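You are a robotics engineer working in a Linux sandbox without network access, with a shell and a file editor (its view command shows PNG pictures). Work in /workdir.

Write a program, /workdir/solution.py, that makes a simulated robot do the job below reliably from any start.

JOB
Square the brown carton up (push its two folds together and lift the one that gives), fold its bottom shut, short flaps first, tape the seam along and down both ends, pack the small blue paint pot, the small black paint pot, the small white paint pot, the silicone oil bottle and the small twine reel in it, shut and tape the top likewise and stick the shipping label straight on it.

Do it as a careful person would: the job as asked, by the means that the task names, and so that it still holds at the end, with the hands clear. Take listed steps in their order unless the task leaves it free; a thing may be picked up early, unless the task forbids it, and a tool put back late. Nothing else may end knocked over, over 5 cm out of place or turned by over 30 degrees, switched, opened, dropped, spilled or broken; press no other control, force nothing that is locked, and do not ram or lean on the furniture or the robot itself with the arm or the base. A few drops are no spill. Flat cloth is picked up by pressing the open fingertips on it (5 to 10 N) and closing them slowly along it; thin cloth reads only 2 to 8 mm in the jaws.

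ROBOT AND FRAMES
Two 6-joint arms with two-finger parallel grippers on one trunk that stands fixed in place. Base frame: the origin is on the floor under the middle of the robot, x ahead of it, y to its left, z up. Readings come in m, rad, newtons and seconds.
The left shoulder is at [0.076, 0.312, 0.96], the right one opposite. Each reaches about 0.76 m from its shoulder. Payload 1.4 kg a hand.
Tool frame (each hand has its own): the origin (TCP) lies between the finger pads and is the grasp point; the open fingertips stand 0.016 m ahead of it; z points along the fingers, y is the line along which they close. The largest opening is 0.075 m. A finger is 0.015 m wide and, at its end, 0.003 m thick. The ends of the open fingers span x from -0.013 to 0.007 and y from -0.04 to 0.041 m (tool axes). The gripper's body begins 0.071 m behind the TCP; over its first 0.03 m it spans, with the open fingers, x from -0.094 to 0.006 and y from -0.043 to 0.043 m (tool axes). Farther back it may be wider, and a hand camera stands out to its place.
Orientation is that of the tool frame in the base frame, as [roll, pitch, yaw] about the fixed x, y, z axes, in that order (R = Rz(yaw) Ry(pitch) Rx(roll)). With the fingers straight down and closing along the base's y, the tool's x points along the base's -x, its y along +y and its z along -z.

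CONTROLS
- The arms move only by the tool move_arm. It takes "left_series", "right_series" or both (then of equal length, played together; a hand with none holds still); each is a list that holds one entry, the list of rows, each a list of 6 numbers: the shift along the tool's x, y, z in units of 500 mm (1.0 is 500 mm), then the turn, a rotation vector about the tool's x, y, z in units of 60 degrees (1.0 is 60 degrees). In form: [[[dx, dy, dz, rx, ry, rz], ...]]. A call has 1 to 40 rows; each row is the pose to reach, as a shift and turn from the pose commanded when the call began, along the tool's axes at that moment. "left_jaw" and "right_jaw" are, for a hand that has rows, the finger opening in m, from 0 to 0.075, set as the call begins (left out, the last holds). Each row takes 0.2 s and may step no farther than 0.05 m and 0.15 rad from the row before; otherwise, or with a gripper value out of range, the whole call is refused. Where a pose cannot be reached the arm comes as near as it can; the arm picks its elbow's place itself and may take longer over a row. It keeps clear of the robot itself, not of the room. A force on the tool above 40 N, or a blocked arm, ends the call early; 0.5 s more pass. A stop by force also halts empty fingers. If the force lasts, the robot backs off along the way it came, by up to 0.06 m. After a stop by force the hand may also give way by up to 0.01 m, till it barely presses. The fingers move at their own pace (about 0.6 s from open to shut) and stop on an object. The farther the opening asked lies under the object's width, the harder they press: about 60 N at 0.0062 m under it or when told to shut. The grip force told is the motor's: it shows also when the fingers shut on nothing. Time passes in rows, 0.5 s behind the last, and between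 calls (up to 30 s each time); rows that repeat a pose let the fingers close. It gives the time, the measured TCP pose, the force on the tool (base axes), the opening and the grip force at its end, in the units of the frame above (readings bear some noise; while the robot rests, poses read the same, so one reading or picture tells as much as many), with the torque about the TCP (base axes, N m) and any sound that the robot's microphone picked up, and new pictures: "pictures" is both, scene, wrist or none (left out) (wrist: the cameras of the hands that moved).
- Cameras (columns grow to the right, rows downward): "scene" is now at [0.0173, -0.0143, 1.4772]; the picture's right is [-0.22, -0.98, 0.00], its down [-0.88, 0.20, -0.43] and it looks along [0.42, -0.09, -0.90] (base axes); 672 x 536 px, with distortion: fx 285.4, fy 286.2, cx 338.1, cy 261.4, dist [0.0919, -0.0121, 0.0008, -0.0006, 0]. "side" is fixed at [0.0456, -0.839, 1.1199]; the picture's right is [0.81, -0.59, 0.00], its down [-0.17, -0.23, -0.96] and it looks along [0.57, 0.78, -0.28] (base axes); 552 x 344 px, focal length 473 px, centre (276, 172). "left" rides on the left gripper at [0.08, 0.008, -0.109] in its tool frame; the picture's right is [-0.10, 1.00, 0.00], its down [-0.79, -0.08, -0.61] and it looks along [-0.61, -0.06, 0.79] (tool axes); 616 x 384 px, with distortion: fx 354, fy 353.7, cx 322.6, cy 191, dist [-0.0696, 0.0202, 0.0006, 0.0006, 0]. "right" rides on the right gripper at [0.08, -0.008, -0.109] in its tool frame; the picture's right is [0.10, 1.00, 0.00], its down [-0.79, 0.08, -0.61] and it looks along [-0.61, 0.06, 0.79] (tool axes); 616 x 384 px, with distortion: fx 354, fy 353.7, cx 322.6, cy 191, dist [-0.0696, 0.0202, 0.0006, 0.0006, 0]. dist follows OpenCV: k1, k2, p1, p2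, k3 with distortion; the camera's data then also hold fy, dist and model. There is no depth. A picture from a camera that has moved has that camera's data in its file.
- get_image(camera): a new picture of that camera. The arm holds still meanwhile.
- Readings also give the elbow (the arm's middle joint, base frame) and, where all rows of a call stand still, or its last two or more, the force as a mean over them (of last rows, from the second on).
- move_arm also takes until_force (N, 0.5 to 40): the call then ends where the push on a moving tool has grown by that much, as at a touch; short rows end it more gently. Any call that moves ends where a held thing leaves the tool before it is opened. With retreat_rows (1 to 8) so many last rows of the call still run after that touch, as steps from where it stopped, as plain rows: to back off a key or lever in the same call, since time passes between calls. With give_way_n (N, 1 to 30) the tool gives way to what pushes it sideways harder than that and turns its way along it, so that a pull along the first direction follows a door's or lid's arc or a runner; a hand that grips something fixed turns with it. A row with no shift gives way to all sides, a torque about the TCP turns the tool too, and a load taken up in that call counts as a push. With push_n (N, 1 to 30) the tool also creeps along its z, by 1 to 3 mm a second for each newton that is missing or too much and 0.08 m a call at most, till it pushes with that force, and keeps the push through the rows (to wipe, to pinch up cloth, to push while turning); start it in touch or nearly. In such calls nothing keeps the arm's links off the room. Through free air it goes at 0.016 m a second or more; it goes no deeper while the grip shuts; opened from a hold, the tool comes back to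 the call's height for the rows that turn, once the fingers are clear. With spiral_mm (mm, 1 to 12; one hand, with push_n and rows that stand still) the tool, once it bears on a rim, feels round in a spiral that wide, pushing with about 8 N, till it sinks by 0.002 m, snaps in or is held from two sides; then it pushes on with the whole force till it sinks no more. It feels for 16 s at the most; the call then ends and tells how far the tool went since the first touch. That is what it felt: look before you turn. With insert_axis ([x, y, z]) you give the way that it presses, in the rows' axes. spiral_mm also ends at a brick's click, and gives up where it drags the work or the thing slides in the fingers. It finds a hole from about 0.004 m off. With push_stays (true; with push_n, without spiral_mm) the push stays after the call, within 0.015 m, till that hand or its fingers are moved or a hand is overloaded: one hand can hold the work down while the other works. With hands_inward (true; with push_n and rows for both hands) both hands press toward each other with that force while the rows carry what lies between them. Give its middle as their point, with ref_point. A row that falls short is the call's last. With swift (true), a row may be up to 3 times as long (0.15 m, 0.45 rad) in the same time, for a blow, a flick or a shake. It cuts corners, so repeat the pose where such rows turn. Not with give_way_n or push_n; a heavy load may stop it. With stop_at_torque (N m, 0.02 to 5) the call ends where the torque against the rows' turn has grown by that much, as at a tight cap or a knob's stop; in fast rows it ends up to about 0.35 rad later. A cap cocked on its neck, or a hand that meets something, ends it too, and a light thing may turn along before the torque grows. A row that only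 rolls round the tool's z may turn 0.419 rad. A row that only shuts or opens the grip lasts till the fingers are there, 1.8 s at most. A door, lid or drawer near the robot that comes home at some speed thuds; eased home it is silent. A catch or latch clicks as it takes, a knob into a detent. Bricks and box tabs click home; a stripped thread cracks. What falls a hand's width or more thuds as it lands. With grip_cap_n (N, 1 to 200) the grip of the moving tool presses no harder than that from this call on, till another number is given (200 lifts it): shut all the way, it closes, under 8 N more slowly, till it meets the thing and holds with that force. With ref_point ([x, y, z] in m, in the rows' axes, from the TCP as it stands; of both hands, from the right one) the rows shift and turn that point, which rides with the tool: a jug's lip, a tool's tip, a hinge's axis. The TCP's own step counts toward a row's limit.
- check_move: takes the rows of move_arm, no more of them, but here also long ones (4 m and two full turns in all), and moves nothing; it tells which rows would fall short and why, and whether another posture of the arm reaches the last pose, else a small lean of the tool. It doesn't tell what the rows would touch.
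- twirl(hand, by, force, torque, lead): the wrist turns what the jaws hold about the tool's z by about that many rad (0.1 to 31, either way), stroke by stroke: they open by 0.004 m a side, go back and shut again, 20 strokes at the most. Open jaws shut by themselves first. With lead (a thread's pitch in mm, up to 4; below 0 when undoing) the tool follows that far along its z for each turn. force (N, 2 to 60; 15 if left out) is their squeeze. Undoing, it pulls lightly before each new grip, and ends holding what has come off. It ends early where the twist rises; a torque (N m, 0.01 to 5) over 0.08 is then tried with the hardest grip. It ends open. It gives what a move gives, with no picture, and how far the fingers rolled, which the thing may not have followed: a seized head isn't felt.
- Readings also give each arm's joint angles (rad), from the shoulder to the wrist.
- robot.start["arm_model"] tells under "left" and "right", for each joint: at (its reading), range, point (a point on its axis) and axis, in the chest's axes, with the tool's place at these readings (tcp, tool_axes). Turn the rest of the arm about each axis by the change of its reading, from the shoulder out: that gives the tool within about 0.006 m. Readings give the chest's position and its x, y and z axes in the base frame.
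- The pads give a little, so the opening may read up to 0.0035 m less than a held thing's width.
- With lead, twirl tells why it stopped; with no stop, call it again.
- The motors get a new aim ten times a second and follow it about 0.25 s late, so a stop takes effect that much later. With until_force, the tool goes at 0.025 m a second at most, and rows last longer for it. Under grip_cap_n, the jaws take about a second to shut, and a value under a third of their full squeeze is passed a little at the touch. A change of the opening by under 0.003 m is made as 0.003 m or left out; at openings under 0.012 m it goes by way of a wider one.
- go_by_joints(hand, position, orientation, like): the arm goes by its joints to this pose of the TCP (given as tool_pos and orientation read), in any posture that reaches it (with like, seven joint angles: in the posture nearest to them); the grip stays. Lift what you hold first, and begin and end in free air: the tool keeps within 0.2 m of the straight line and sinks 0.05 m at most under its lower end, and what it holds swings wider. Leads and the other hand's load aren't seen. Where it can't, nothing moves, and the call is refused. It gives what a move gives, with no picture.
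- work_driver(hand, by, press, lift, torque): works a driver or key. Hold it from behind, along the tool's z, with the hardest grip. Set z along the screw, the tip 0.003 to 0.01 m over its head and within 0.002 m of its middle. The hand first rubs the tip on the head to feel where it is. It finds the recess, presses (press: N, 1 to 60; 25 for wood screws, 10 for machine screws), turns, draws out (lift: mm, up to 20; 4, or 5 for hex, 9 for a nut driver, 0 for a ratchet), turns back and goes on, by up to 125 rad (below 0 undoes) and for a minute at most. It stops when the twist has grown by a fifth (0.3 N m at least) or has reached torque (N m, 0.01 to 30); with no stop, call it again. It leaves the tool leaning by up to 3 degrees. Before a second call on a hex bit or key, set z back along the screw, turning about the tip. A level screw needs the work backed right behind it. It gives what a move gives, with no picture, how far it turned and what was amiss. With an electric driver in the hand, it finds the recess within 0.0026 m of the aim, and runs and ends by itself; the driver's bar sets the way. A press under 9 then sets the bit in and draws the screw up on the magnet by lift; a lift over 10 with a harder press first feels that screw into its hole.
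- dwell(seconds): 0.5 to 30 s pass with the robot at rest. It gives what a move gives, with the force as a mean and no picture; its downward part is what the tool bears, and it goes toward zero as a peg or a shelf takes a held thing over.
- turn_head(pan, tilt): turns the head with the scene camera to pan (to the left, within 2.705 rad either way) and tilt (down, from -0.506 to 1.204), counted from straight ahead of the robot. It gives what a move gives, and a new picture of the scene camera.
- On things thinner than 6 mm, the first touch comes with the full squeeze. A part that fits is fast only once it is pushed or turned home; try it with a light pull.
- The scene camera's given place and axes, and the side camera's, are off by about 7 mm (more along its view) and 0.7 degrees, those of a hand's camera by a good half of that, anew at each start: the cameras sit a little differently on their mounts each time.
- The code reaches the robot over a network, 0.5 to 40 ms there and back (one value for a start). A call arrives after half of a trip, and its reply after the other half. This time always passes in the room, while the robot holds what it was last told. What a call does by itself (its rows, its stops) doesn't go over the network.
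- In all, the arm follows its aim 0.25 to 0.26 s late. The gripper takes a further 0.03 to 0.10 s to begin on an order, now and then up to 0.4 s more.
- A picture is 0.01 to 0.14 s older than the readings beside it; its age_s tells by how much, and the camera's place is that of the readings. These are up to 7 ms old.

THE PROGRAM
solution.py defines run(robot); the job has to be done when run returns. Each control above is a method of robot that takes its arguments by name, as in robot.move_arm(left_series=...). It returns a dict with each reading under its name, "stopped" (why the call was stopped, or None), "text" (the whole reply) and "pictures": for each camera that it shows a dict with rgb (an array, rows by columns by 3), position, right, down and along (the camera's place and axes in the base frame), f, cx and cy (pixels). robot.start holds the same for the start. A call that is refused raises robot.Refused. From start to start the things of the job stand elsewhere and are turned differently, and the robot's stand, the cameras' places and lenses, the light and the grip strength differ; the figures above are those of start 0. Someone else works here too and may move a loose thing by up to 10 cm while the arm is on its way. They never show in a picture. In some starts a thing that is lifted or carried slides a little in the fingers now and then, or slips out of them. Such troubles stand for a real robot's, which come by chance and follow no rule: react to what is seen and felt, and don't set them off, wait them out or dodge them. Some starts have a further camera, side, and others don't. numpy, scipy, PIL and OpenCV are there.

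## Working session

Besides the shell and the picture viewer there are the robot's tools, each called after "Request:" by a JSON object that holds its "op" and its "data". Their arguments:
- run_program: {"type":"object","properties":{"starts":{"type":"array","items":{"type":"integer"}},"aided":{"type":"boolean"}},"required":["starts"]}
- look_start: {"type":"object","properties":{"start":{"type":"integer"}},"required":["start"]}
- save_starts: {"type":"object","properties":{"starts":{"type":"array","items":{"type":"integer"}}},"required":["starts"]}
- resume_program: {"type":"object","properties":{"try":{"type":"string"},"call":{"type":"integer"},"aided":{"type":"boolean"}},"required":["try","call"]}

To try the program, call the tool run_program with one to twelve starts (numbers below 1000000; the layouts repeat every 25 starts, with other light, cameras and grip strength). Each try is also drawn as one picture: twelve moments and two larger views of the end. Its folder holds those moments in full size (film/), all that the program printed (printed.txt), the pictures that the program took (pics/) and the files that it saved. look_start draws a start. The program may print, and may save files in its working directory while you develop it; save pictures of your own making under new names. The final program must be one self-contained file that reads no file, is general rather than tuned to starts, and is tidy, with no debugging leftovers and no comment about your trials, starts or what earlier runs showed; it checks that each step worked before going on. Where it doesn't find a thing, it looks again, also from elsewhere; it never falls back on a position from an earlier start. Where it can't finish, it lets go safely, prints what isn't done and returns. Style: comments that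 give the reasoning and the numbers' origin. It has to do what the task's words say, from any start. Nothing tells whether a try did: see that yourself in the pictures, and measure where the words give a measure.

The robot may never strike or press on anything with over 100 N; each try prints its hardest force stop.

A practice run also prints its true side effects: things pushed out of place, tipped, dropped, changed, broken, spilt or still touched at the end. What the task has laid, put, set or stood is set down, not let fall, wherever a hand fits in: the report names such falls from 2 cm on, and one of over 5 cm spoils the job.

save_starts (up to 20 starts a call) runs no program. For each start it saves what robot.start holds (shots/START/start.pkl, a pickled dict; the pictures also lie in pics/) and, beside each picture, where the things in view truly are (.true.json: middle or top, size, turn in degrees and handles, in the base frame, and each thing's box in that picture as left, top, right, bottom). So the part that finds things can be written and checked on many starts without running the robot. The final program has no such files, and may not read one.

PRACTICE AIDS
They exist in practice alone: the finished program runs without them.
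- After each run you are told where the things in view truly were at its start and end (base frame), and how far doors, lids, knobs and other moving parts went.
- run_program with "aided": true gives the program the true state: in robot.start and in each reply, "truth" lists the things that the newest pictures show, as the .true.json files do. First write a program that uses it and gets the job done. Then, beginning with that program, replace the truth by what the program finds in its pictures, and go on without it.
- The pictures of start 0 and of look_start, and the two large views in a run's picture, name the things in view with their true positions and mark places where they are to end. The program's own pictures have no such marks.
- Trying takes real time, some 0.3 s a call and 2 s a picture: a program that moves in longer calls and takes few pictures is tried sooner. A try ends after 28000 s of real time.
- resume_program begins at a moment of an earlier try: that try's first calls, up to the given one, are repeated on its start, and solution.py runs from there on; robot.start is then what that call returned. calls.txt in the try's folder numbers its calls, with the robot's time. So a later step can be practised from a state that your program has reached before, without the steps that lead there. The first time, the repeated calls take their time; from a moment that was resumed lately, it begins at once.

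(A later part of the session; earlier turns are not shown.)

```bash
cd /workdir && wc -l src/*.py && cat src/p5_job.py
```

```text
    95 src/dev.py
   531 src/p1_arm.py
   234 src/p2_picture.py
   272 src/p3_things.py
   338 src/p4_bench.py
   778 src/p5_job.py
  2248 total
from p4_bench import *  #dev

# ---------------------------------------------------------------------------------------------
# The job's steps
# ---------------------------------------------------------------------------------------------

FLAT_FOLDS = HALF_LENGTH, -HALF_LENGTH - 2 * HALF_WIDTH  # y of the flat carton's two folds

ITEM_JAW, ITEM_GRIP = 0.07, 20  # that force carries the items and dents none
# The right hand packs with its camera to the right and raised. In the carton's right half that
# stays above the right flap. For each item: x, y in the carton and the hand's lean from the wall.
PACKING_AIM = aim(0, 9, 180)
SLOTS = (0.044, -0.076, 14), (-0.044, -0.076, -14), (0.044, -0.01, 14), (0, -0.043, 0), (-0.044, -0.01, -14)
LABEL_ASIDE = -0.022  # on the near half of the top, as the card on the bench shows it


class Roller:
    """Guides the gun's roller in the plane of the seam: y along it, z up from the upper creases.

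    Tape sticks only under 3 N or more, and at 8 N the held carton slides. The force readings are too
    rough for that, so the joints' springs are set for the force, with their friction allowed for.
    """
    TOP = CARD + ROLLER_RADIUS

    def __init__(self, arm, carton, grip):
        self.arm, self.carton, self.grip, self.part = arm, carton, grip, app(inv(grip), ROLLER)
        self.last, self.friction, self.steering = arm.angles, np.zeros(6), np.zeros(3)

    @staticmethod
    def pose(carton, y, z, lean=0.0):
        """The gun nose down with its roller at y, z."""
        return touching(carton.point(0, y, z), carton.pose[:3, :3] @ Rx(-lean) @ axes([-1, 0, 0], -UP), ROLLER)

    @property
    def place(self):
        return app(inv(self.carton.pose), app(self.arm.pose, self.part)) - UP * self.carton.rim

    def move(self, y, z, push=ZERO):
        """One step toward y, z: with this push along it, and steered by the last miss across it."""
        arm, normal = self.arm, push / max(np.linalg.norm(push), 1e-9)
        # The gun leans more as it goes, as the wrist needs.
        pose = self.pose(self.carton, y, z, np.interp(y, [-0.11, -0.05, 0.04], [0, 2, 15])) @ self.grip
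        angles = arm.solve(pose)[0]
        self.friction += (abs(angles - self.last) / 0.008).clip(0, 1) * (np.sign(angles - self.last) * FRICTION
                                                                         - self.friction)
        self.last = angles
        self.steering -= 0.4 * normal * (normal @ self.steering)
        force = self.carton.pose[:3, :3] @ (push + self.steering)
        before = arm.rig.heard.count('rip')  #dev
        arm.rig.play({arm: [arm.target(pose, force, self.part, self.friction / SERVO)]}, 0.008)
        miss = self.place - [0, y, z]
        print(f'({normal[1] + normal[2]:.0f}', *(self.place * 1000).round().astype(int), end='r' * (arm.rig.heard.count('rip') - before) + ') ') if VERBOSE else 0  #dev
        if np.abs(miss).max() > 0.045:
            raise Trouble('the roller has lost the carton')
        self.steering = (self.steering - 80 * (miss - normal * (normal @ miss))).clip(-3, 3)

    def climb(self, z):
        """Set the tape on the right wall at z and roll up it on to the top. Returns y at the wall."""
        push = np.array([0, 6.0, 0])
        for share in (0.5, 1, 1):
            self.move(self.place[1], z, share * push)
        wall = self.place[1]
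        if abs(wall + HALF_LENGTH + ROLLER_RADIUS) > 0.025:
            raise Trouble('the roller does not meet the wall')
        while self.place[2] < -0.012 and z < 0.01:
            z += 0.01 if z < -0.025 else 0.005
            self.move(wall, z, push)
            wall += (self.place[1] - wall).clip(-0.004, 0.004) / 2
        # Pushed over the edge it would spring ahead by 10 mm for each newton, so it is lifted round.
        for ahead, z in ((0, z), (0, 0.012), (0.004, self.TOP + 0.01), (0.018, self.TOP + 0.012)):
            self.move(wall + ahead, z)
        for _ in range(4):
            if self.place[1] < wall + 0.016:
                self.move(wall + 0.022, self.TOP + 0.012)
        for push in (3, 6):
            self.move(max(self.place[1], wall + 0.02), self.TOP, -push * UP)
        return wall

    def run(self, end):
        start = self.place[1]
        for y in np.linspace(start, end, 2 + int(abs(end - start) / 0.014))[1:]:
            if self.place[2] < 0:
                raise Trouble('the roller has run off the top')
            self.move(y, self.place[2], -6 * UP)


class Job(Workplace):
    def __init__(self, robot):
        super().__init__(robot)
        self.flat_goal = self.home = self.in_hand = None

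    # ----- Squaring up -----

    def lean_at_fold(self, arm, flat):
        """How a hand best leans (heading, tilt, roll) with its fingertips at its fold, and the merit.

        The hands lean outward by about 45 degrees, so that the walls can rise between them, and
        they should face the folds as squarely as their reach allows.
        """
        if arm is self.left:
            y, best = FLAT_FOLDS[0] + 0.011, (-75, 42)
            leans = itertools.product((-90, -75, -60, -45), (30, 36, 42, 48, 54), (-90, 90))
        else:
            y, best = FLAT_FOLDS[1] - 0.017, (62, 45)
            leans = itertools.product((35, 44, 53, 62, 75), (38, 45), (90, -90))
        return arm.choose(leans, lambda lean: [touching(app(flat, [0, y, z]), flat[:3, :3] @ aim(*lean))
                                               for z in (0, 0.04)], self.clutter('carton'),
                          cost=lambda lean: abs(lean[0] - best[0]) / 600 + abs(lean[1] - best[1]) / 300)

    def make_room(self):
        """Lay the gun out of the way, and choose where the carton is squared and where it stands."""
        self.park()
        self.gun_rest = self.rest_for_gun()
        self.move_gun(self.gun_rest)

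        def merit(flat):
            # Standing the carton up is easiest from x = 0.49, y = -0.18.
            return (sum(self.lean_at_fold(arm, flat)[1] for arm in self.rig.arms)
                    - 0.2 * abs(flat[1, 3] + 0.18) - 0.8 * abs(flat[0, 3] - 0.49) - abs(yaw_of(flat)) / 600)

        self.flat_goal = max((on_table(x, y, yaw) for x in (0.43, 0.46, 0.49) if x > self.edge + 0.08
                              for y in np.arange(-0.36, -0.17, 0.015) for yaw in (-20, -10, 0, 10)), key=merit)
        # Both hands reach all of the carton at y = -0.225. To turn it needs a circle of 0.132 m,
        # and the items' mat goes up to 0.055 m beyond them.
        self.home = on_table(max(0.46, self.edge + 0.1),
                             min(-0.225, *(pose[1, 3] - 0.19 for pose in self.items.values())), 4)
        while self.feeder_box().distance(self.home[:3, 3] + [0.02, 0, 0.03]) < 0.15:
            self.home[1, 3] -= 0.005
        if VERBOSE: print('  rest', self.gun_rest[:2, 3].round(2), round(yaw_of(self.gun_rest)), 'flat', self.flat_goal[:2, 3], round(yaw_of(self.flat_goal)), *[(self.lean_at_fold(a, self.flat_goal)[0], np.round(a.chosen, 3)) for a in self.rig.arms], 'home', self.home[:2, 3].round(3))  #dev

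    def move_gun(self, place):
        self.take_gun(self.plain_grip(self.gun, place))
        self.put_gun(place)
        self.park(self.right)
        self.gun = self.track('tape gun', gun, self.gun, range(-30, 31, 10)).pose
        if apart(self.gun, place) > 0.025 or abs(wrapped(yaw_of(self.gun) - yaw_of(place))) > 8:
            raise Trouble('the gun does not lie where it was put')

    def slide_flat(self):
        """Slide the flat carton to its place under the open fingertips, which hold better than the bench."""
        arm, goal = self.right, self.flat_goal

        def fingers(flat, z):
            return touching(app(flat, [0, -0.08, z]), flat[:3, :3] @ aim(0, 15))

        for _ in range(4):
            self.locate_lying()
            if apart(self.lying, goal) < 0.015 and abs(yaw_of(inv(goal) @ self.lying)) < 5:
                return
            self.approach(self.locate_lying,
                          lambda: arm.travel(fingers(self.lying, 0.05), self.clutter(), jaw=0.075))
            start = self.lying
            arm.lead([fingers(start, 0.025)])
            arm.go(fingers(start, 0.007), push=-8 * UP, step=0.01)
            # The bench's friction takes about half of the push.
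            push = 4 * unit(goal[:3, 3] - start[:3, 3]) - 8 * UP
            arm.go(fingers(blend(start, goal, 0.5), 0.007), fingers(goal, 0.007), push=push, step=0.012)
            arm.lead([fingers(goal, 0.007)], 4, push, step=0.012)
            arm.go(moved(arm.pose, UP * 0.06), step=0.015)
            self.lying = goal
            self.park(arm)
        if apart(self.locate_lying(), goal) > 0.03 or abs(yaw_of(inv(goal) @ self.lying)) > 15:
            raise Trouble('the flat carton does not slide to its place')

    def push_folds(self):
        """Press the two folds together and lift the right one, which gives."""
        left, right = self.rig.arms
        stop, (heading, tilt, roll) = (self.lean_at_fold(arm, self.lying)[0] for arm in self.rig.arms)

        def at_left(out, z):
            return touching(app(self.lying, [0, FLAT_FOLDS[0] + out, z]), self.lying[:3, :3] @ aim(*stop))

        def at_right(out, z, tilt=tilt):
            return touching(app(self.lying, [0, FLAT_FOLDS[1] - out, z]),
                            self.lying[:3, :3] @ aim(heading, tilt, roll))

        def under_wall(angle, along, tilt):
            """The right fingertips that far along the right wall when it has risen by angle."""
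            _, y, z = Rx(-angle) @ [0, -along, 0]
            return at_right(-2 * HALF_WIDTH - y, z + 0.004, tilt)

        def hover():
            left.travel(at_left(0.011, 0.045), self.clutter(), 0, 0.015)
            # The gap between the right fingertips takes the fold's edge.
            right.travel(at_right(0.017, 0.045), self.clutter(), 0.008, 0.015)

        self.approach(self.locate_lying, hover)
        self.rig.lead([(at_left(0.011, z), at_right(0.017, z)) for z in (0.025, 0.008, -0.002)])
        inward = self.lying[:3, 1]
        # The squeeze gives the friction that lifts the fold; as the wall rises it is eased off.
        for squeeze, *place in ((4, 0, 0.15, tilt), (12, 0, 0.15, tilt), (12, 12, 0.15, tilt), (6, 20, 0.15, tilt),
                                (3, 40, 0.147, tilt), (1, 65, 0.14, 40), (1, 90, 0.13, 35), (1, 105, 0.12, 35)):
            lift = inward * squeeze + UP * (1 if place[0] else -2)
            self.rig.play({left: [left.target(at_left(-0.001, 0.004), -inward * squeeze - 3 * UP)],
                           right: [right.target(under_wall(*place), lift)]}, 0.012)
            trace(f'F{squeeze} a{place[0]}', self.lying)  #dev
        left.go(at_left(0.02, 0.05), at_left(0.06, 0.17), step=0.02)
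        self.park(left)
        # The creases spring back by about 50 degrees, so they are opened by that much too far.
        right.go(*[under_wall(angle, 0.11, 35) for angle in (120, 140)], step=0.012)
        trace('over', self.lying)  #dev
        right.go(*[under_wall(angle, 0.11, 40) for angle in (120, 100, 80, 60, 45)], step=0.012)
        right.go(moved(right.pose, [0, -0.03, 0.06]))

    def square_up(self):
        self.slide_flat()
        self.push_folds()
        self.square = 80.0
        self.park()
        self.locate_lying()
        if self.square < 70:
            raise Trouble('the carton is not square')

    def stand_up(self):
        """Pinch the upper one of the near flaps and tip the lying carton over its far edge."""
        arm, hold = self.right, FLAP - 0.022  # from the flap's crease to the pinch
        taped = self.far_flaps.any()
        beyond = CARD if taped else FLAP

        def pinch(edge, angle, tilt, raised=0.0):
            """For the carton tipped by angle, with the flap raised about its crease."""
            crease = edge @ frame(R=Ry(angle)) @ frame([-WALL - beyond, 0, 2 * HALF_WIDTH + 0.002], Ry(raised))
            return frame(app(crease, [-hold, 0, 0]), edge[:3, :3] @ aim(0, tilt, 90))

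        def far_edge():
            return self.lying @ frame([WALL / 2 + beyond, -2 * HALF_WIDTH * np.cos(np.radians(self.square)), 0])

        def way_in(tilt):
            # The lower finger comes down behind the flap's edge and then slips under it.
            pose, back = pinch(far_edge(), 0, tilt), self.lying[:3, :3] @ [-0.04, 0, 0]
            return [moved(pose, back + UP * 0.05), moved(pose, back), pose]

        tilt = arm.choose((70, 62, 54, 46), way_in, opening=0.06, cost=lambda tilt: -tilt / 400)[0]
        if VERBOSE: print('   tilt', tilt, np.round(arm.chosen, 3))  #dev
        self.approach(self.locate_lying, lambda: arm.travel(way_in(tilt)[0], self.clutter(), 0.06, 0.015))
        start, goal = far_edge(), self.home @ frame([-HALF_WIDTH, 0, 0])
        goal[0, 3] = max(goal[0, 3], self.edge + 0.07)
        arm.lead(way_in(tilt), 4)
        # The flap has to line up with the fingers as they shut, or they press the carton flat.
        arm.go(pinch(start, 0, tilt, 78 - tilt), jaw=0.02, step=0.01)
        if not 0.001 < arm.grip(0, FULL_GRIP) < 0.006:
            raise Trouble('the fingers missed the flap')
        # The far edge trails behind up to the angle at which the carton balances on it: 59 degrees,
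        # or 38 with that end shut. Listed are the share of the pull, that angle and the hand's tilt.
        for pulled, angle, tilt in ((0.05, 18, min(tilt + 4, 68)),
                                    *(((1, 24, 54), (1, 36, 44)) if taped else ((0.6, 36, 42), (1, 45, 24)))):
            arm.go(pinch(blend(start, goal, pulled), angle, tilt, 12 if taped else 15))
            trace(f'tip {angle}', goal)  #dev
        # Between loose fingers the edge bears on the bench again, and they steer the carton over it.
        arm.grip(0.02)
        arm.go(*[pinch(goal, angle, min(tilt, max(84 - angle, 24))) for angle in (48, 60, 75, 92)], step=0.02)
        trace('up', goal)  #dev
        arm.grip(0.06)
        arm.go(moved(arm.pose, UP * 0.06), step=0.02)
        trace('out', goal)  #dev
        self.carton = Standing(goal @ frame([HALF_WIDTH, 0, 0]), UPRIGHT if taped else BOTTOM_UP, self.square)
        self.park()
        self.locate_carton()

    # ----- The flaps -----

    def hover_over(self, arm, pose_of, jaw=0.0):
        """Bring a hand over a pose on the carton."""
        self.approach(self.locate_carton, lambda: arm.travel(moved(pose_of(), UP * 0.035), self.clutter(), jaw, 0.015))

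    def pinch_flap(self, side):
        """Pinch an upright flap with slanting fingers, which bends it in by 45 degrees.

        A mere push would slide the carton. Returns the hand's pose for any angle of the flap.
        """
        arm, carton = self.right, self.carton

        def pinching(way, angle, hand=None):
            slant, roll, place = way
< truncated lines 283-504 >
...                      for heading in range(-120, -14, 15) for lean in (0, 5, 10, 15)]
        else:
            options = [(aim(arm.heading(top) + aside, tilt), abs(aside) / 1000 + tilt / 1000)
                       for aside in range(-45, 46, 15) for tilt in tilts or (15, 25, 35)]
        (R, _), merit = arm.choose(options, lambda option: [frame(top + UP * z, option[0]) for z in (0, 0.05)],
                                   self.clutter(item), ITEM_JAW, cost=lambda option: option[1])
        return frame(top, R), merit

    def take_item(self, arm, item, tilts=None):
        def pose():
            return self.grasp(arm, item, self.items[item], tilts)[0]

        def hover():
            # 20 mm toward the camera's side, so that it sees the whole item.
            arm.travel(moved(pose() @ frame([0.02, 0, 0]), UP * 0.05), self.clutter(), ITEM_JAW, 0.015)

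        self.approach(lambda near: self.locate_item(item, near and arm), hover)
        grasp = pose()
        if VERBOSE: print('   grasp', arm.name, np.round(arm.chosen, 3))  #dev
        arm.lead([moved(grasp, UP * z) for z in (0.04, 0.025, 0.01, 0, 0)], 6)
        if arm.grip(0, ITEM_GRIP) > item.held + 0.004:
            # Too deep: the fingertips are on its shoulder.
            arm.grip(0.06)
            arm.lead([moved(grasp, UP * 0.006)] * 2, 6)
            arm.grip(0)
        if abs(arm.opening - item.held) > 0.005:
            raise Trouble(f'the fingers missed the {item.name}')
        trace('grip', self.items[item])  #dev
        # One ball holds all of it that hangs below the fingers; each weighs under 1 N.
        self.in_hand, arm.load = item, Load([*grasp[2, :3] * (0.02 - item.grip), 0.032], 0.6)
        arm.go(moved(grasp, UP * 0.05), step=0.015)
        self.feel_item(arm)

    def feel_item(self, arm):
        if arm.opening < self.in_hand.held / 2:
            raise Trouble(f'the {self.in_hand.name} has slipped out of the fingers')

    def let_go_item(self, arm, jaw):
        self.feel_item(arm)
        self.in_hand, arm.load = None, Load()
        arm.grip(jaw)

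    def relay(self, item):
        """The left hand brings an item to the free place at which the right one takes it best."""
        arm, picture, start = self.left, self.eye.scene(), self.items[item]
        places = [ground(picture, x, y) for x in np.arange(self.edge + 0.04, 0.55, 0.015)
                  for y in np.arange(-0.15, 0.2, 0.015) if np.hypot(x - SHOULDER[0], y + SHOULDER[1]) < 0.56]
        places = [foot for foot, even in places if even > 0.8]
        if not places:
            raise Trouble('there is no free place between the hands')
        goal = max(places, key=lambda foot: sum(self.grasp(hand, item, foot)[1] for hand in self.rig.arms)
                   - 0.2 * apart(foot, start))
        tilts = max(([15], [25], [35]), key=lambda tilts: sum(self.grasp(arm, item, foot, tilts)[1]
                                                              for foot in (start, goal)))
        if VERBOSE: print('   relay', goal[:3, 3], len(places), tilts, [round(self.grasp(hand, item, goal)[1], 2) for hand in self.rig.arms])  #dev
        self.take_item(arm, item, tilts)
        pose = self.grasp(arm, item, goal, tilts)[0]
        arm.travel(moved(pose, UP * 0.04), self.clutter(item), margin=0.012)
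        self.items[item] = goal
        arm.lead([moved(pose, UP * z) for z in (0.02, 0.006, -0.002)], 5, step=0.012)
        trace('set', goal)  #dev
        self.let_go_item(arm, ITEM_JAW)
        arm.go(moved(pose, UP * 0.06), step=0.02)
        self.park(arm)

    def pack(self, item):
        arm, carton = self.right, self.carton
        self.place_carton(self.home, 0.035)
        picture = self.eye.scene()
        for each in self.items:
            self.locate_item(each, picture=picture)
        if self.grasp(arm, item, self.items[item])[1] < -0.2:
            self.relay(item)
        self.take_item(arm, item)
        x, y, lean = SLOTS[ITEMS.index(item)]

        def holding(x, y, z, lean=0.0):
            """The tool pose with the item's foot at x, y and its lowest edge z above the carton's floor."""
            foot = [x, y, 2 * CARD + z + item.width / 2 * abs(np.sin(np.radians(lean)))]
            return (carton.pose @ frame(foot, Rz(-90) @ Rx(lean))
                    @ frame(UP * item.grip, PACKING_AIM))

        def way_in():
            # Straight down the carton's middle, and only then aside to the item's place.
            return ([holding(0, min(y, -0.035), z) for z in (0.195, 0.12, 0.07)]
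                    + [holding(0.7 * x, y, 0.035, 0.7 * lean), holding(x, y, 0.008, lean), holding(x, y, -0.001, lean)])

        self.approach(lambda near: self.locate_carton(near, [self.left]) if near else carton.pose,
                      lambda: arm.travel(way_in()[0], self.clutter(item), margin=0.015))
        self.feel_item(arm)
        arm.lead(way_in(), 5)
        trace('in', carton.pose)  #dev
        self.let_go_item(arm, item.held + 0.014)
        del self.items[item]
        arm.go(*way_in()[-3::-1], step=0.02)
        self.park()

    # ----- The label -----

    def take_label(self):
        """Pinch the end that stands out from the feeder, and peel the label off upward."""
        arm = self.left

        def locate(near):
            self.feeder = self.track('label', feeder, self.feeder, range(-30, 31, 15)).pose
            return self.feeder

        def pinch(x, z=0.0):
            # The free end curls up by about 15 mm.
            return self.feeder @ frame([x, 0, 0.015 + z], aim(0, 78, 90))

        self.approach(locate, lambda: arm.travel(pinch(-0.12, 0.01), self.clutter(), 0.03, 0.015))
        arm.lead([pinch(x) for x in (-0.1, -0.1, -0.075, -0.065, -0.065)])
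        trace('at', self.feeder)  #dev
        arm.grip(0, FULL_GRIP)
        arm.load = Load([0, 0, 0.07, 0.05], 0.01)
        arm.go(pinch(-0.07, 0.015), pinch(-0.09, 0.04), pinch(-0.15, 0.08), step=0.01)
        trace('peeled', self.feeder)  #dev

    def stick_label(self):
        """The left hand lays it along the seam; the right fingertips hold it, then dab it down."""
        left, right, carton = self.left, self.right, self.carton

        def laying(y, z):
            return touching(carton.point(LABEL_ASIDE, y, CARD + z), carton.aim(-90, 70, 90))

        def dabbing(y, z):
            return touching(carton.point(LABEL_ASIDE, y, CARD + z), carton.aim(90, 15))

        def dab(y):
            right.lead([dabbing(y, 0.018)])
            right.go(dabbing(y, 0), push=-7 * UP, step=0.01)

        self.place_carton(self.home)
        self.take_label()
        self.approach(lambda near: self.locate_carton(near, [right]),
                      lambda: left.travel(laying(0.04, 0.11), self.clutter()))
        # Its free end hangs down, touches first and sticks; the hand gives way as the rest comes down.
        left.lead([laying(y, z) for y, z in ((0.03, 0.08), (0.03, 0.06), (0.036, 0.04), (0.04, 0.025), (0.04, 0.015))], 5)
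        trace('laid', carton.pose)  #dev
        right.travel(dabbing(-0.035, 0.04), self.clutter(), 0.035, 0.015)
        dab(-0.035)
        trace('held', carton.pose)  #dev
        left.load = Load()
        left.grip(0.006)
        left.go(*[laying(0.04 + out, 0.015 + out / 5) for out in (0.015, 0.03, 0.06)], step=0.005)
        left.go(laying(0.14, 0.08))
        self.park(left)
        for y in (-0.035, -0.012, 0.012, 0.035):
            if y > -0.03:
                dab(y)
            right.go(dabbing(y, 0.025))
        self.park()
        trace('end', carton.pose)  #dev
        self.locate_carton()

    # ----- Turning the shut carton -----

    def wring(self, goal, by):
        """Squeeze two facing walls, bring the carton to the goal's place and turn it clockwise.

        The squeeze runs from the left hand to the right one. They reach from where it points ahead
        to where it points to the right, so one stroke turns the carton by about a quarter.
        """
        left, right, carton = self.left, self.right, self.carton

        def hands(place, heading, out=0.0, up=0.0):
            half = (HALF_WIDTH, HALF_LENGTH)[quarters % 2]
            M = frame(place + UP * (carton.rim - 0.03 + up), Rz(heading))
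            # The fingertips stand 8 mm to either side, so that the squeeze helps the turn.
            aside = 0.008 * np.clip(by / 30, -1, 1)
            near, far = app(M, [[-half - 0.004 - out, 0.015 + aside, 0], [half + 0.006 + out, 0.015 - aside, 0.01]])
            # Upright, the right hand can follow a quarter turn; leaning, it stays clear of open flaps.
            return (touching(near, aim(np.interp(heading, [-100, 30], [-68, -50]), 52, 90)),
                    touching(far, aim(heading, 0), HEEL) if by > 45 else touching(far, aim(50, 45, 90)))

        def start():
            return carton.pose[:3, 3], yaw_of(carton.pose @ frame(R=Rz(-90 * quarters)))

        def hover():
            right.travel(hands(*start(), 0.028, 0.05)[1], self.clutter(), 0, 0.015)
            left.travel(hands(*start(), 0.035)[0], self.clutter(), 0, 0.015)

        quarters = round((yaw_of(carton.pose) - by / 2 + (45 if by > 45 else 80)) / 90)
        self.approach(self.locate_carton, hover)
        (place, heading), end = start(), goal[:3, 3]
        self.rig.lead([hands(place, heading, out) for out in (0.028, 0.015)])
        # First along the squeeze, which cannot slip; the carton turns a tenth less than the hands.
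        line = Rz(heading)[:, 0]
        halfway = place + line * (line @ (end - place))
        way = [(place, heading)] + [(halfway + (end - halfway) * share, heading - 1.1 * by * share)
                                    for share in np.linspace(0, 1, 2 + int(abs(by) / 10))]
        targets = {left: [], right: []}
        for place, heading in way:
            for arm, pose, part in zip(self.rig.arms, hands(place, heading), (TIP, HEEL)):
                targets[arm].append(arm.target(pose, -5 * arm.side * Rz(heading)[:, 0], part))
        self.rig.play(targets, 0.013)
        trace('wrung', goal)  #dev
        carton.pose = frame(end, Rz(-by) @ carton.pose[:3, :3])
        away = [hands(end, heading, out, up) for out, up in ((0, 0), (0.025, 0), (0.03, 0.06))]
        self.rig.play({arm: [arm.target(pair[k]) for pair in away] for k, arm in enumerate(self.rig.arms)}, 0.02)

    def place_carton(self, goal, near_enough=0.022):
        for strokes in itertools.count():
            self.locate_carton()
            by = (yaw_of(self.carton.pose) - yaw_of(goal) + 45) % 360 - 45
            # The same tolerance holds for the middle and for what the turn does 0.15 m from it.
            if max(apart(self.carton.pose, goal), 0.15 * np.radians(abs(by))) < near_enough:
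                return
            if strokes == 5:
                raise Trouble('the carton does not get to its place')
            # Across the robot's view the carton is longer, and the left hand needs room before it.
            self.wring(moved(goal, [0.015 * (by > 110), 0, 0]), by if by < 110 else 93)
            self.park()

    def turn_round(self):
        self.place_carton(self.home @ frame(R=Rz(180)))
        self.carton.pose = self.carton.pose @ frame(R=Rz(180))

    def lay_down(self):
        """Lift the carton between the fingertips, before its middle, so that it swings on to its side."""
        carton = self.carton
        self.place_carton(self.home)
        # x and z of the fingertips, and the hands' own turn. They begin just under its centre of
        # mass, 115 mm up, and rise no higher than its far edge needs to pass under them.
        way = (-0.02, 0.108, 0), (-0.015, 0.14, 12), (0, 0.162, 30), (0.01, 0.15, 42), (0.015, 0.105, 50)

        def poses(arm, lean, out=0.0):
            heading, pitch, roll = lean
            return [touching(app(carton.pose, [x, -arm.side * (HALF_LENGTH + 0.004 + out), z]),
                             carton.pose[:3, :3] @ Ry(pitch + by) @ aim(heading, 90, roll)) for x, z, by in way]

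        def lean(arm):
            # The hand stays out of the carton's swing. The more squarely it faces it, the less it slips.
            swing = block(carton.pose, 0.34, 2 * HALF_LENGTH, 0.3)
            return arm.choose(itertools.product(arm.side * np.arange(40, 66, 5), (10, 20, 30), range(-90, 91, 30)),
                              lambda lean: poses(arm, lean) + poses(arm, lean, 0.035)[:1],
                              [BENCH, swing, *self.clutter('carton')], behind=-0.025,
                              cost=lambda lean: (lean[1] - abs(lean[0])) / 400)[0]

        leans = {arm: lean(arm) for arm in self.rig.arms}
        print('   flip', *leans.values(), np.round(self.left.chosen, 3), np.round(self.right.chosen, 3))  #dev

        def hover():
            for arm in self.rig.arms:
                arm.travel(poses(arm, leans[arm], 0.035)[0], self.clutter(), 0)

        self.approach(self.locate_carton, hover)
        self.rig.lead([[poses(arm, leans[arm], out)[0] for arm in self.rig.arms] for out in (0.035, 0.015, 0.005)])
        # 7 N of squeeze hold the carton's 1.2 N and still let it turn.
        targets = {arm: [arm.target(pose, 7 * arm.side * carton.pose[:3, 1] + 0.6 * UP)
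                         for pose in poses(arm, leans[arm])] for arm in self.rig.arms}
        self.rig.play({arm: way[:1] for arm, way in targets.items()}, 0.013)
        trace('flip 0', carton.pose)  #dev
        self.rig.play({arm: way[1:] for arm, way in targets.items()}, 0.013)
        trace('flip 1', carton.pose)  #dev
        self.rig.play({arm: [arm.target(moved(poses(arm, leans[arm], out)[-1], UP * up))
                             for out, up in ((0, 0), (0.035, 0), (0.035, 0.03))] for arm in self.rig.arms}, 0.015)

    def turn_over(self):
        self.far_flaps = SHUT
        if self.carton is not None and self.carton.rim == BOTTOM_UP:
            self.lay_down()
            self.see_which_way_up()
        if self.carton is None:
            self.stand_up()
            self.see_which_way_up()
        if self.carton is None or self.carton.rim != UPRIGHT:
            raise Trouble('the carton has not come upright')

    def steps(self):
        def shut(end):
            return [(f'fold the {end} flaps', self.fold_flaps),
                    (f'tape the first half of the {end} seam', self.tape_half),
                    (f'turn the carton round for the rest of the {end} seam', self.turn_round),
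                    (f'tape the second half of the {end} seam', self.tape_half)]

        return [('find the things', self.survey), ('make room', self.make_room),
                ('square the carton up', self.square_up), ('stand it up', self.stand_up),
                *shut('bottom'), ('turn the carton over', self.turn_over),
                *[(f'pack the {item.name}', lambda item=item: self.pack(item)) for item in ITEMS],
                *shut('top'), ('stick the label on', self.stick_label),
                ('put the tape gun back', lambda: self.move_gun(self.gun_home))]
```

```bash
cd /workdir && sed -n 276,510p src/p5_job.py
```

```text
                         carton.flap(side, hand or angle)[:3, :3] @ Rx(slant) @ aim(0, 0, roll))

        def poses(way):
            astride = pinching(way, carton.flaps[side] + 14, 45)
            return [moved(astride, UP * 0.07), astride, pinching(way, 45), pinching(way, 75 if side == FAR else 45)]

        # The far flap is taken from the right, clear of the near flap and of the left hand.
        ways = (itertools.product((35, 40, 45, 50), [90], [-0.08]) if side == FAR else
                itertools.product(range(-40, 41, 10), (-90, 90), np.arange(-3, 4) * 0.01))
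        plates = carton.plates(carton.pose, carton.square, *carton.flaps)
        way = arm.choose(ways, poses, [] if side == FAR else plates[:3 * side + 1] + plates[3 * side + 2:], 0.06,
                         cost=lambda way: -way[0] / 1000 if side == FAR else abs(way[0]) / 1000 + abs(way[2]) / 2)[0]
        if VERBOSE: print('   way', side, way, np.round(arm.chosen, 3))  #dev
        self.approach(self.locate_carton, lambda: arm.travel(poses(way)[0], self.clutter(), 0.07, 0.015))
        over, astride, bent, _ = poses(way)
        arm.lead([blend(over, astride, 0.6), astride], 4)
        for share, jaw in ((0.4, 0.04), (0.8, 0.02), (1, 0.004)):
            arm.lead([blend(astride, bent, share)], 4, jaw=jaw)
        trace(f'bent {arm.squeeze}', carton.pose)  #dev
        carton.flaps[side] = 45
        return lambda angle, hand=None: pinching(way, angle, hand)

    def release_flap(self, side, pinching, rest):
        """Let a pinched flap spring back to its rest, and draw the fingers off it without a touch."""
        arm, loose = self.right, pinching(rest, 45)
        arm.go(pinching(45), step=0.012)
        arm.grip(0.03)
        arm.go(loose, jaw=0.03 + (45 - min(rest, 45)) * 0.0017, step=0.01)
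        out = moved(loose, 0.05 * self.carton.flap(side, 40)[:3, 2])
        arm.go(out, moved(out, UP * 0.05), step=0.02)
        trace('left', self.carton.pose)  #dev
        self.carton.flaps[side] = rest

    def start_flap(self, side):
        """Bend a short flap in so far that it can be pressed down from above."""
        if self.carton.flaps[side] < 12:
            self.release_flap(side, self.pinch_flap(side), STARTED)
            # On its way in between the long flaps it has pulled the carton halfway square.
            self.carton.square = (self.carton.square + 90) / 2

    def crease_flap(self, side):
        """Fold a short flap on down into the carton, so far that it springs back only to shut."""
        arm, carton, k = self.right, self.carton, 1 if side == LEFT else -1

        def shape(angle):
            # On its way down between the long walls the flap pulls the carton square.
            return Standing(carton.pose, carton.rim, np.interp(angle, [10, 110], [carton.square, 88]))

        def pressing(angle):
            lean = np.interp(angle, [56, 110], [35, 0])
            R = shape(angle).flap(side)[:3, :3] @ Rz(-90 * k) @ Rx(lean * k) @ aim(0, 10)
            return shape(angle).folding(side, angle, R, 0.033 * k, edges=OPEN_EDGE * [1, k, 1])

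        self.start_flap(side)
        angles = carton.way_down(side, 56)
        self.hover_over(arm, lambda: pressing(angles[0]), 0.075)
        arm.lead([moved(pressing(angles[0]), UP * 0.012), *map(pressing, angles)], 9)
        trace('56', carton.pose)  #dev
        arm.lead([pressing(angle) for angle in range(64, 129, 8)], 12)
        trace('128', carton.pose)  #dev
        # The other finger comes down outside the wall. 11 mm between them make 170 degrees.
        astride = touching(app(shape(128).flap(side), [-0.008, 0.033 * k, -0.036]), pressing(128)[:3, :3])
        for share in (0.25, 0.5, 0.75, 1):
            arm.lead([blend(pressing(128), astride, share)], 12, jaw=0.075 - 0.05 * share)
        arm.grip(0.011)
        caught = arm.squeeze > 0.7  # the crease pushes back with 2 N
        trace(f'pinched {arm.squeeze}', carton.pose)  #dev
        arm.grip(0.04)
        arm.go(moved(arm.pose, UP * 0.02), jaw=0.06, step=0.01)
        arm.go(moved(arm.pose, UP * 0.12), step=0.02)
        trace('out', carton.pose)  #dev
        if not caught:
            raise Trouble('the flap has slipped past the fingers')
        carton.flaps[side], carton.square = 95, 88

    def fold(self, arm, side, poses):
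        """Push a flap down through poses that lie 8 degrees apart, and hold it there."""
        arm.lead([moved(poses[0], UP * 0.012), *poses[:-5]], 10)
        trace('half', self.carton.pose)  #dev
        arm.lead(poses[-5:], 15)
        trace('down', self.carton.pose)  #dev
        if arm.pose[2, 3] > poses[-1][2, 3] + 0.022:
            raise Trouble('a flap does not go down')
        self.carton.flaps[side] = 90

    def hold_right_flap(self):
        """Over the packed things the right flap cannot be creased, so the right hand holds it shut."""
        carton = self.carton

        def poses():
            # At the end the hand swings round to the right, out of the near flap's way.
            first, last = frame(R=carton.aim(-40, 17, -120)), frame(R=carton.aim(35, 18, -55))
            return ([carton.folding(RIGHT, angle, first[:3, :3], 0.035) for angle in carton.way_down(RIGHT, 88)]
                    + [touching(app(carton.flap(RIGHT, angle), [0, 0.035, 0.056]), blend(first, last, share)[:3, :3])
                       for angle, share in ((92, 0.5), (96, 1))])

        self.start_flap(RIGHT)
        self.hover_over(self.right, lambda: poses()[0])
        self.fold(self.right, RIGHT, poses())

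    def fold_near_flap(self):
        """The left hand folds it, while the right one holds the right flap shut or the far one still."""
        left, right, carton = self.left, self.right, self.carton
        pinching = self.hold_right_flap() if carton.flaps[RIGHT] < 60 else self.pinch_flap(FAR)
        self.locate_carton(True, free=[left])
        poses = [carton.folding(NEAR, angle, carton.aim(-80, 52, -90), -0.045)
                 for angle in (*carton.way_down(NEAR, 88), 92, 92)]
        left.travel(moved(poses[0], UP * 0.035), self.clutter(), 0, 0.015)
        self.fold(left, NEAR, poses)
        left.go(poses[-6], moved(poses[-9], UP * 0.06), step=0.02)
        carton.flaps[NEAR] = SPRUNG
        self.park(left)
        if pinching:
            self.fold_far_flap(pinching)
        else:
            right.go(moved(right.pose, [0, -0.02, 0.12]))

    def fold_far_flap(self, pinching=None):
        pinching = pinching or self.pinch_flap(FAR)
        # At 80 degrees the lower finger meets the short flap.
        self.right.lead([pinching(angle) for angle in (56, 68, 80, 80)], 6, step=0.012)
        trace('far', self.carton.pose)  #dev
        self.right.go(pinching(62), step=0.012)
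        self.release_flap(FAR, pinching, SPRUNG - 6)

    def fold_flaps(self):
        """Fold those flaps that stand open, the short ones first."""
        carton = self.carton
        steps = [(LEFT, lambda: self.crease_flap(LEFT)), (RIGHT, lambda: self.crease_flap(RIGHT)),
                 (NEAR, self.fold_near_flap), (FAR, self.fold_far_flap)]
        for side, step in steps:
            if carton.flaps[side] < (70 if side % 2 else 33) and (side != RIGHT or carton.rim == BOTTOM_UP):
                self.place_carton(self.home, 0.035)
                step()
                self.park()
                self.locate_carton()
                if carton.flaps[side] < 30:
                    raise Trouble('a flap still stands open')

    def hold_flaps(self):
        """Each left fingertip takes one long flap down, near the left end, and keeps 10 N on it."""
        arm, carton, reach = self.left, self.carton, 0.054

        def pressing(angle):
            return touching(carton.point(0, 0.075, 0.002 + reach * np.cos(np.radians(angle))), carton.aim(-68, 37), HEEL)

        def opening(angle):
            return min(0.075, 2 * (HALF_WIDTH - reach * np.sin(np.radians(angle))) - 0.003)

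        angles = [angle for angle in (45, 55, 65, 75, 85, 91) if angle > carton.flaps[NEAR] - 10]
        self.hover_over(arm, lambda: pressing(angles[0]), opening(angles[0]))
        arm.lead([moved(pressing(angles[0]), UP * 0.015)], part=HEEL)
        for angle in angles:
            arm.lead([pressing(angle)], 14, part=HEEL, jaw=opening(angle))
        # The push to the right stands against the roller's.
        arm.go(arm.pose, push=carton.pose[:3, :3] @ [0, -2.5, -10], part=HEEL, step=0.01)
        trace('held', carton.pose)  #dev
        if app(arm.pose, HEEL)[2] > carton.point(0, 0, 0.018)[2]:
            raise Trouble('the long flaps do not go down')
        carton.flaps = SHUT.copy()
        self.locate_carton(True, free=[self.right])
        if carton.flaps.min() < 70:
            raise Trouble('a flap still stands open')

    # ----- Taping -----

    def tape_half(self):
        """Lay a strip from 56 mm down the right wall, over the edge, to 40 mm past the middle.

        The gun cannot be brought down the left wall, so the carton is turned round for the other half.
        """
        left, right, carton = self.left, self.right, self.carton
        self.fold_flaps()
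        self.place_carton(self.home, 0.025)
        self.hold_flaps()
        self.take_gun(WORKING_GRIP, free=[right])
        right.travel(Roller.pose(carton, -0.16, 0.01) @ self.grip, self.clutter())
        right.lead([Roller.pose(carton, -0.16, 0.01) @ self.grip] * 2, 12)
        self.see_gun_in_hand()
        right.lead([Roller.pose(carton, -0.135, z) @ self.grip for z in (-0.025, -0.056, -0.056)], 12)
        self.rig.heard, roller = '', Roller(right, carton, self.grip)
        wall = roller.climb(-0.056)
        trace('corner', carton.pose)  #dev
        roller.run(wall + 0.06)
        # By now the tape holds the flaps, and the gun needs the left hand's place.
        left.go(left.pose, moved(left.pose, carton.pose[:3, :3] @ [0, 0.07, 0.02]), step=0.02)
        self.park(left)
        roller.run(0.04)
        trace('laid', carton.pose)  #dev
        # Lifting the gun draws the tape across the blade.
        right.go(*[Roller.pose(carton, 0.04, z, 15) @ self.grip for z in (0.045, 0.14)], step=0.015)
        if VERBOSE: print('   heard', self.rig.heard.count('rip'), self.rig.heard.count('snap'))  #dev
        self.put_gun(self.gun_rest)
        self.park()
        self.locate_carton()
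        self.check_tape()

    def check_tape(self):
        carton, picture = self.carton, self.look_at_end()
        taped = self.tape_on_end(picture)
        # The strip is 48 mm wide: 12 grid places, so 60 of them are 20 mm of its length.
        if (taped[:, 1] > carton.rim - 0.06).sum() < 60:
            raise Trouble('the tape does not run down the end')
        seam = app(carton.pose, cuboid((-0.006, 0.006), np.arange(-0.095, 0.01, 0.005), [carton.rim + CARD]))
        for each in (picture, self.eye.scene()):
            # Where the tape mirrors a lamp it shows neither its own colour nor the card's.
            covered = each.at(np.maximum(each.layer('tape'), 1 - each.layer('card')), each.project(seam)).mean()
            print('   covered', round(covered, 2))  #dev
            if covered > 0.75:
                return
        raise Trouble('the tape does not cover the seam')

    # ----- Packing -----

    def grasp(self, arm, item, foot, tilts=None):
        """The best tool pose on the top of an item that stands at foot, and its merit."""
        top = foot[:3, 3] + UP * item.grip
        if arm is self.right:
            # A lean across the fingers gains reach; as they shut, the item rocks into line with them.
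            options = [(Rz(heading) @ Rx(lean) @ PACKING_AIM, lean / 150)
                       for heading in range(-120, -14, 15) for lean in (0, 5, 10, 15)]
        else:
            options = [(aim(arm.heading(top) + aside, tilt), abs(aside) / 1000 + tilt / 1000)
                       for aside in range(-45, 46, 15) for tilt in tilts or (15, 25, 35)]
        (R, _), merit = arm.choose(options, lambda option: [frame(top + UP * z, option[0]) for z in (0, 0.05)],
                                   self.clutter(item), ITEM_JAW, cost=lambda option: option[1])
        return frame(top, R), merit

    def take_item(self, arm, item, tilts=None):
        def pose():
            return self.grasp(arm, item, self.items[item], tilts)[0]

        def hover():
            # 20 mm toward the camera's side, so that it sees the whole item.
            arm.travel(moved(pose() @ frame([0.02, 0, 0]), UP * 0.05), self.clutter(), ITEM_JAW, 0.015)
```

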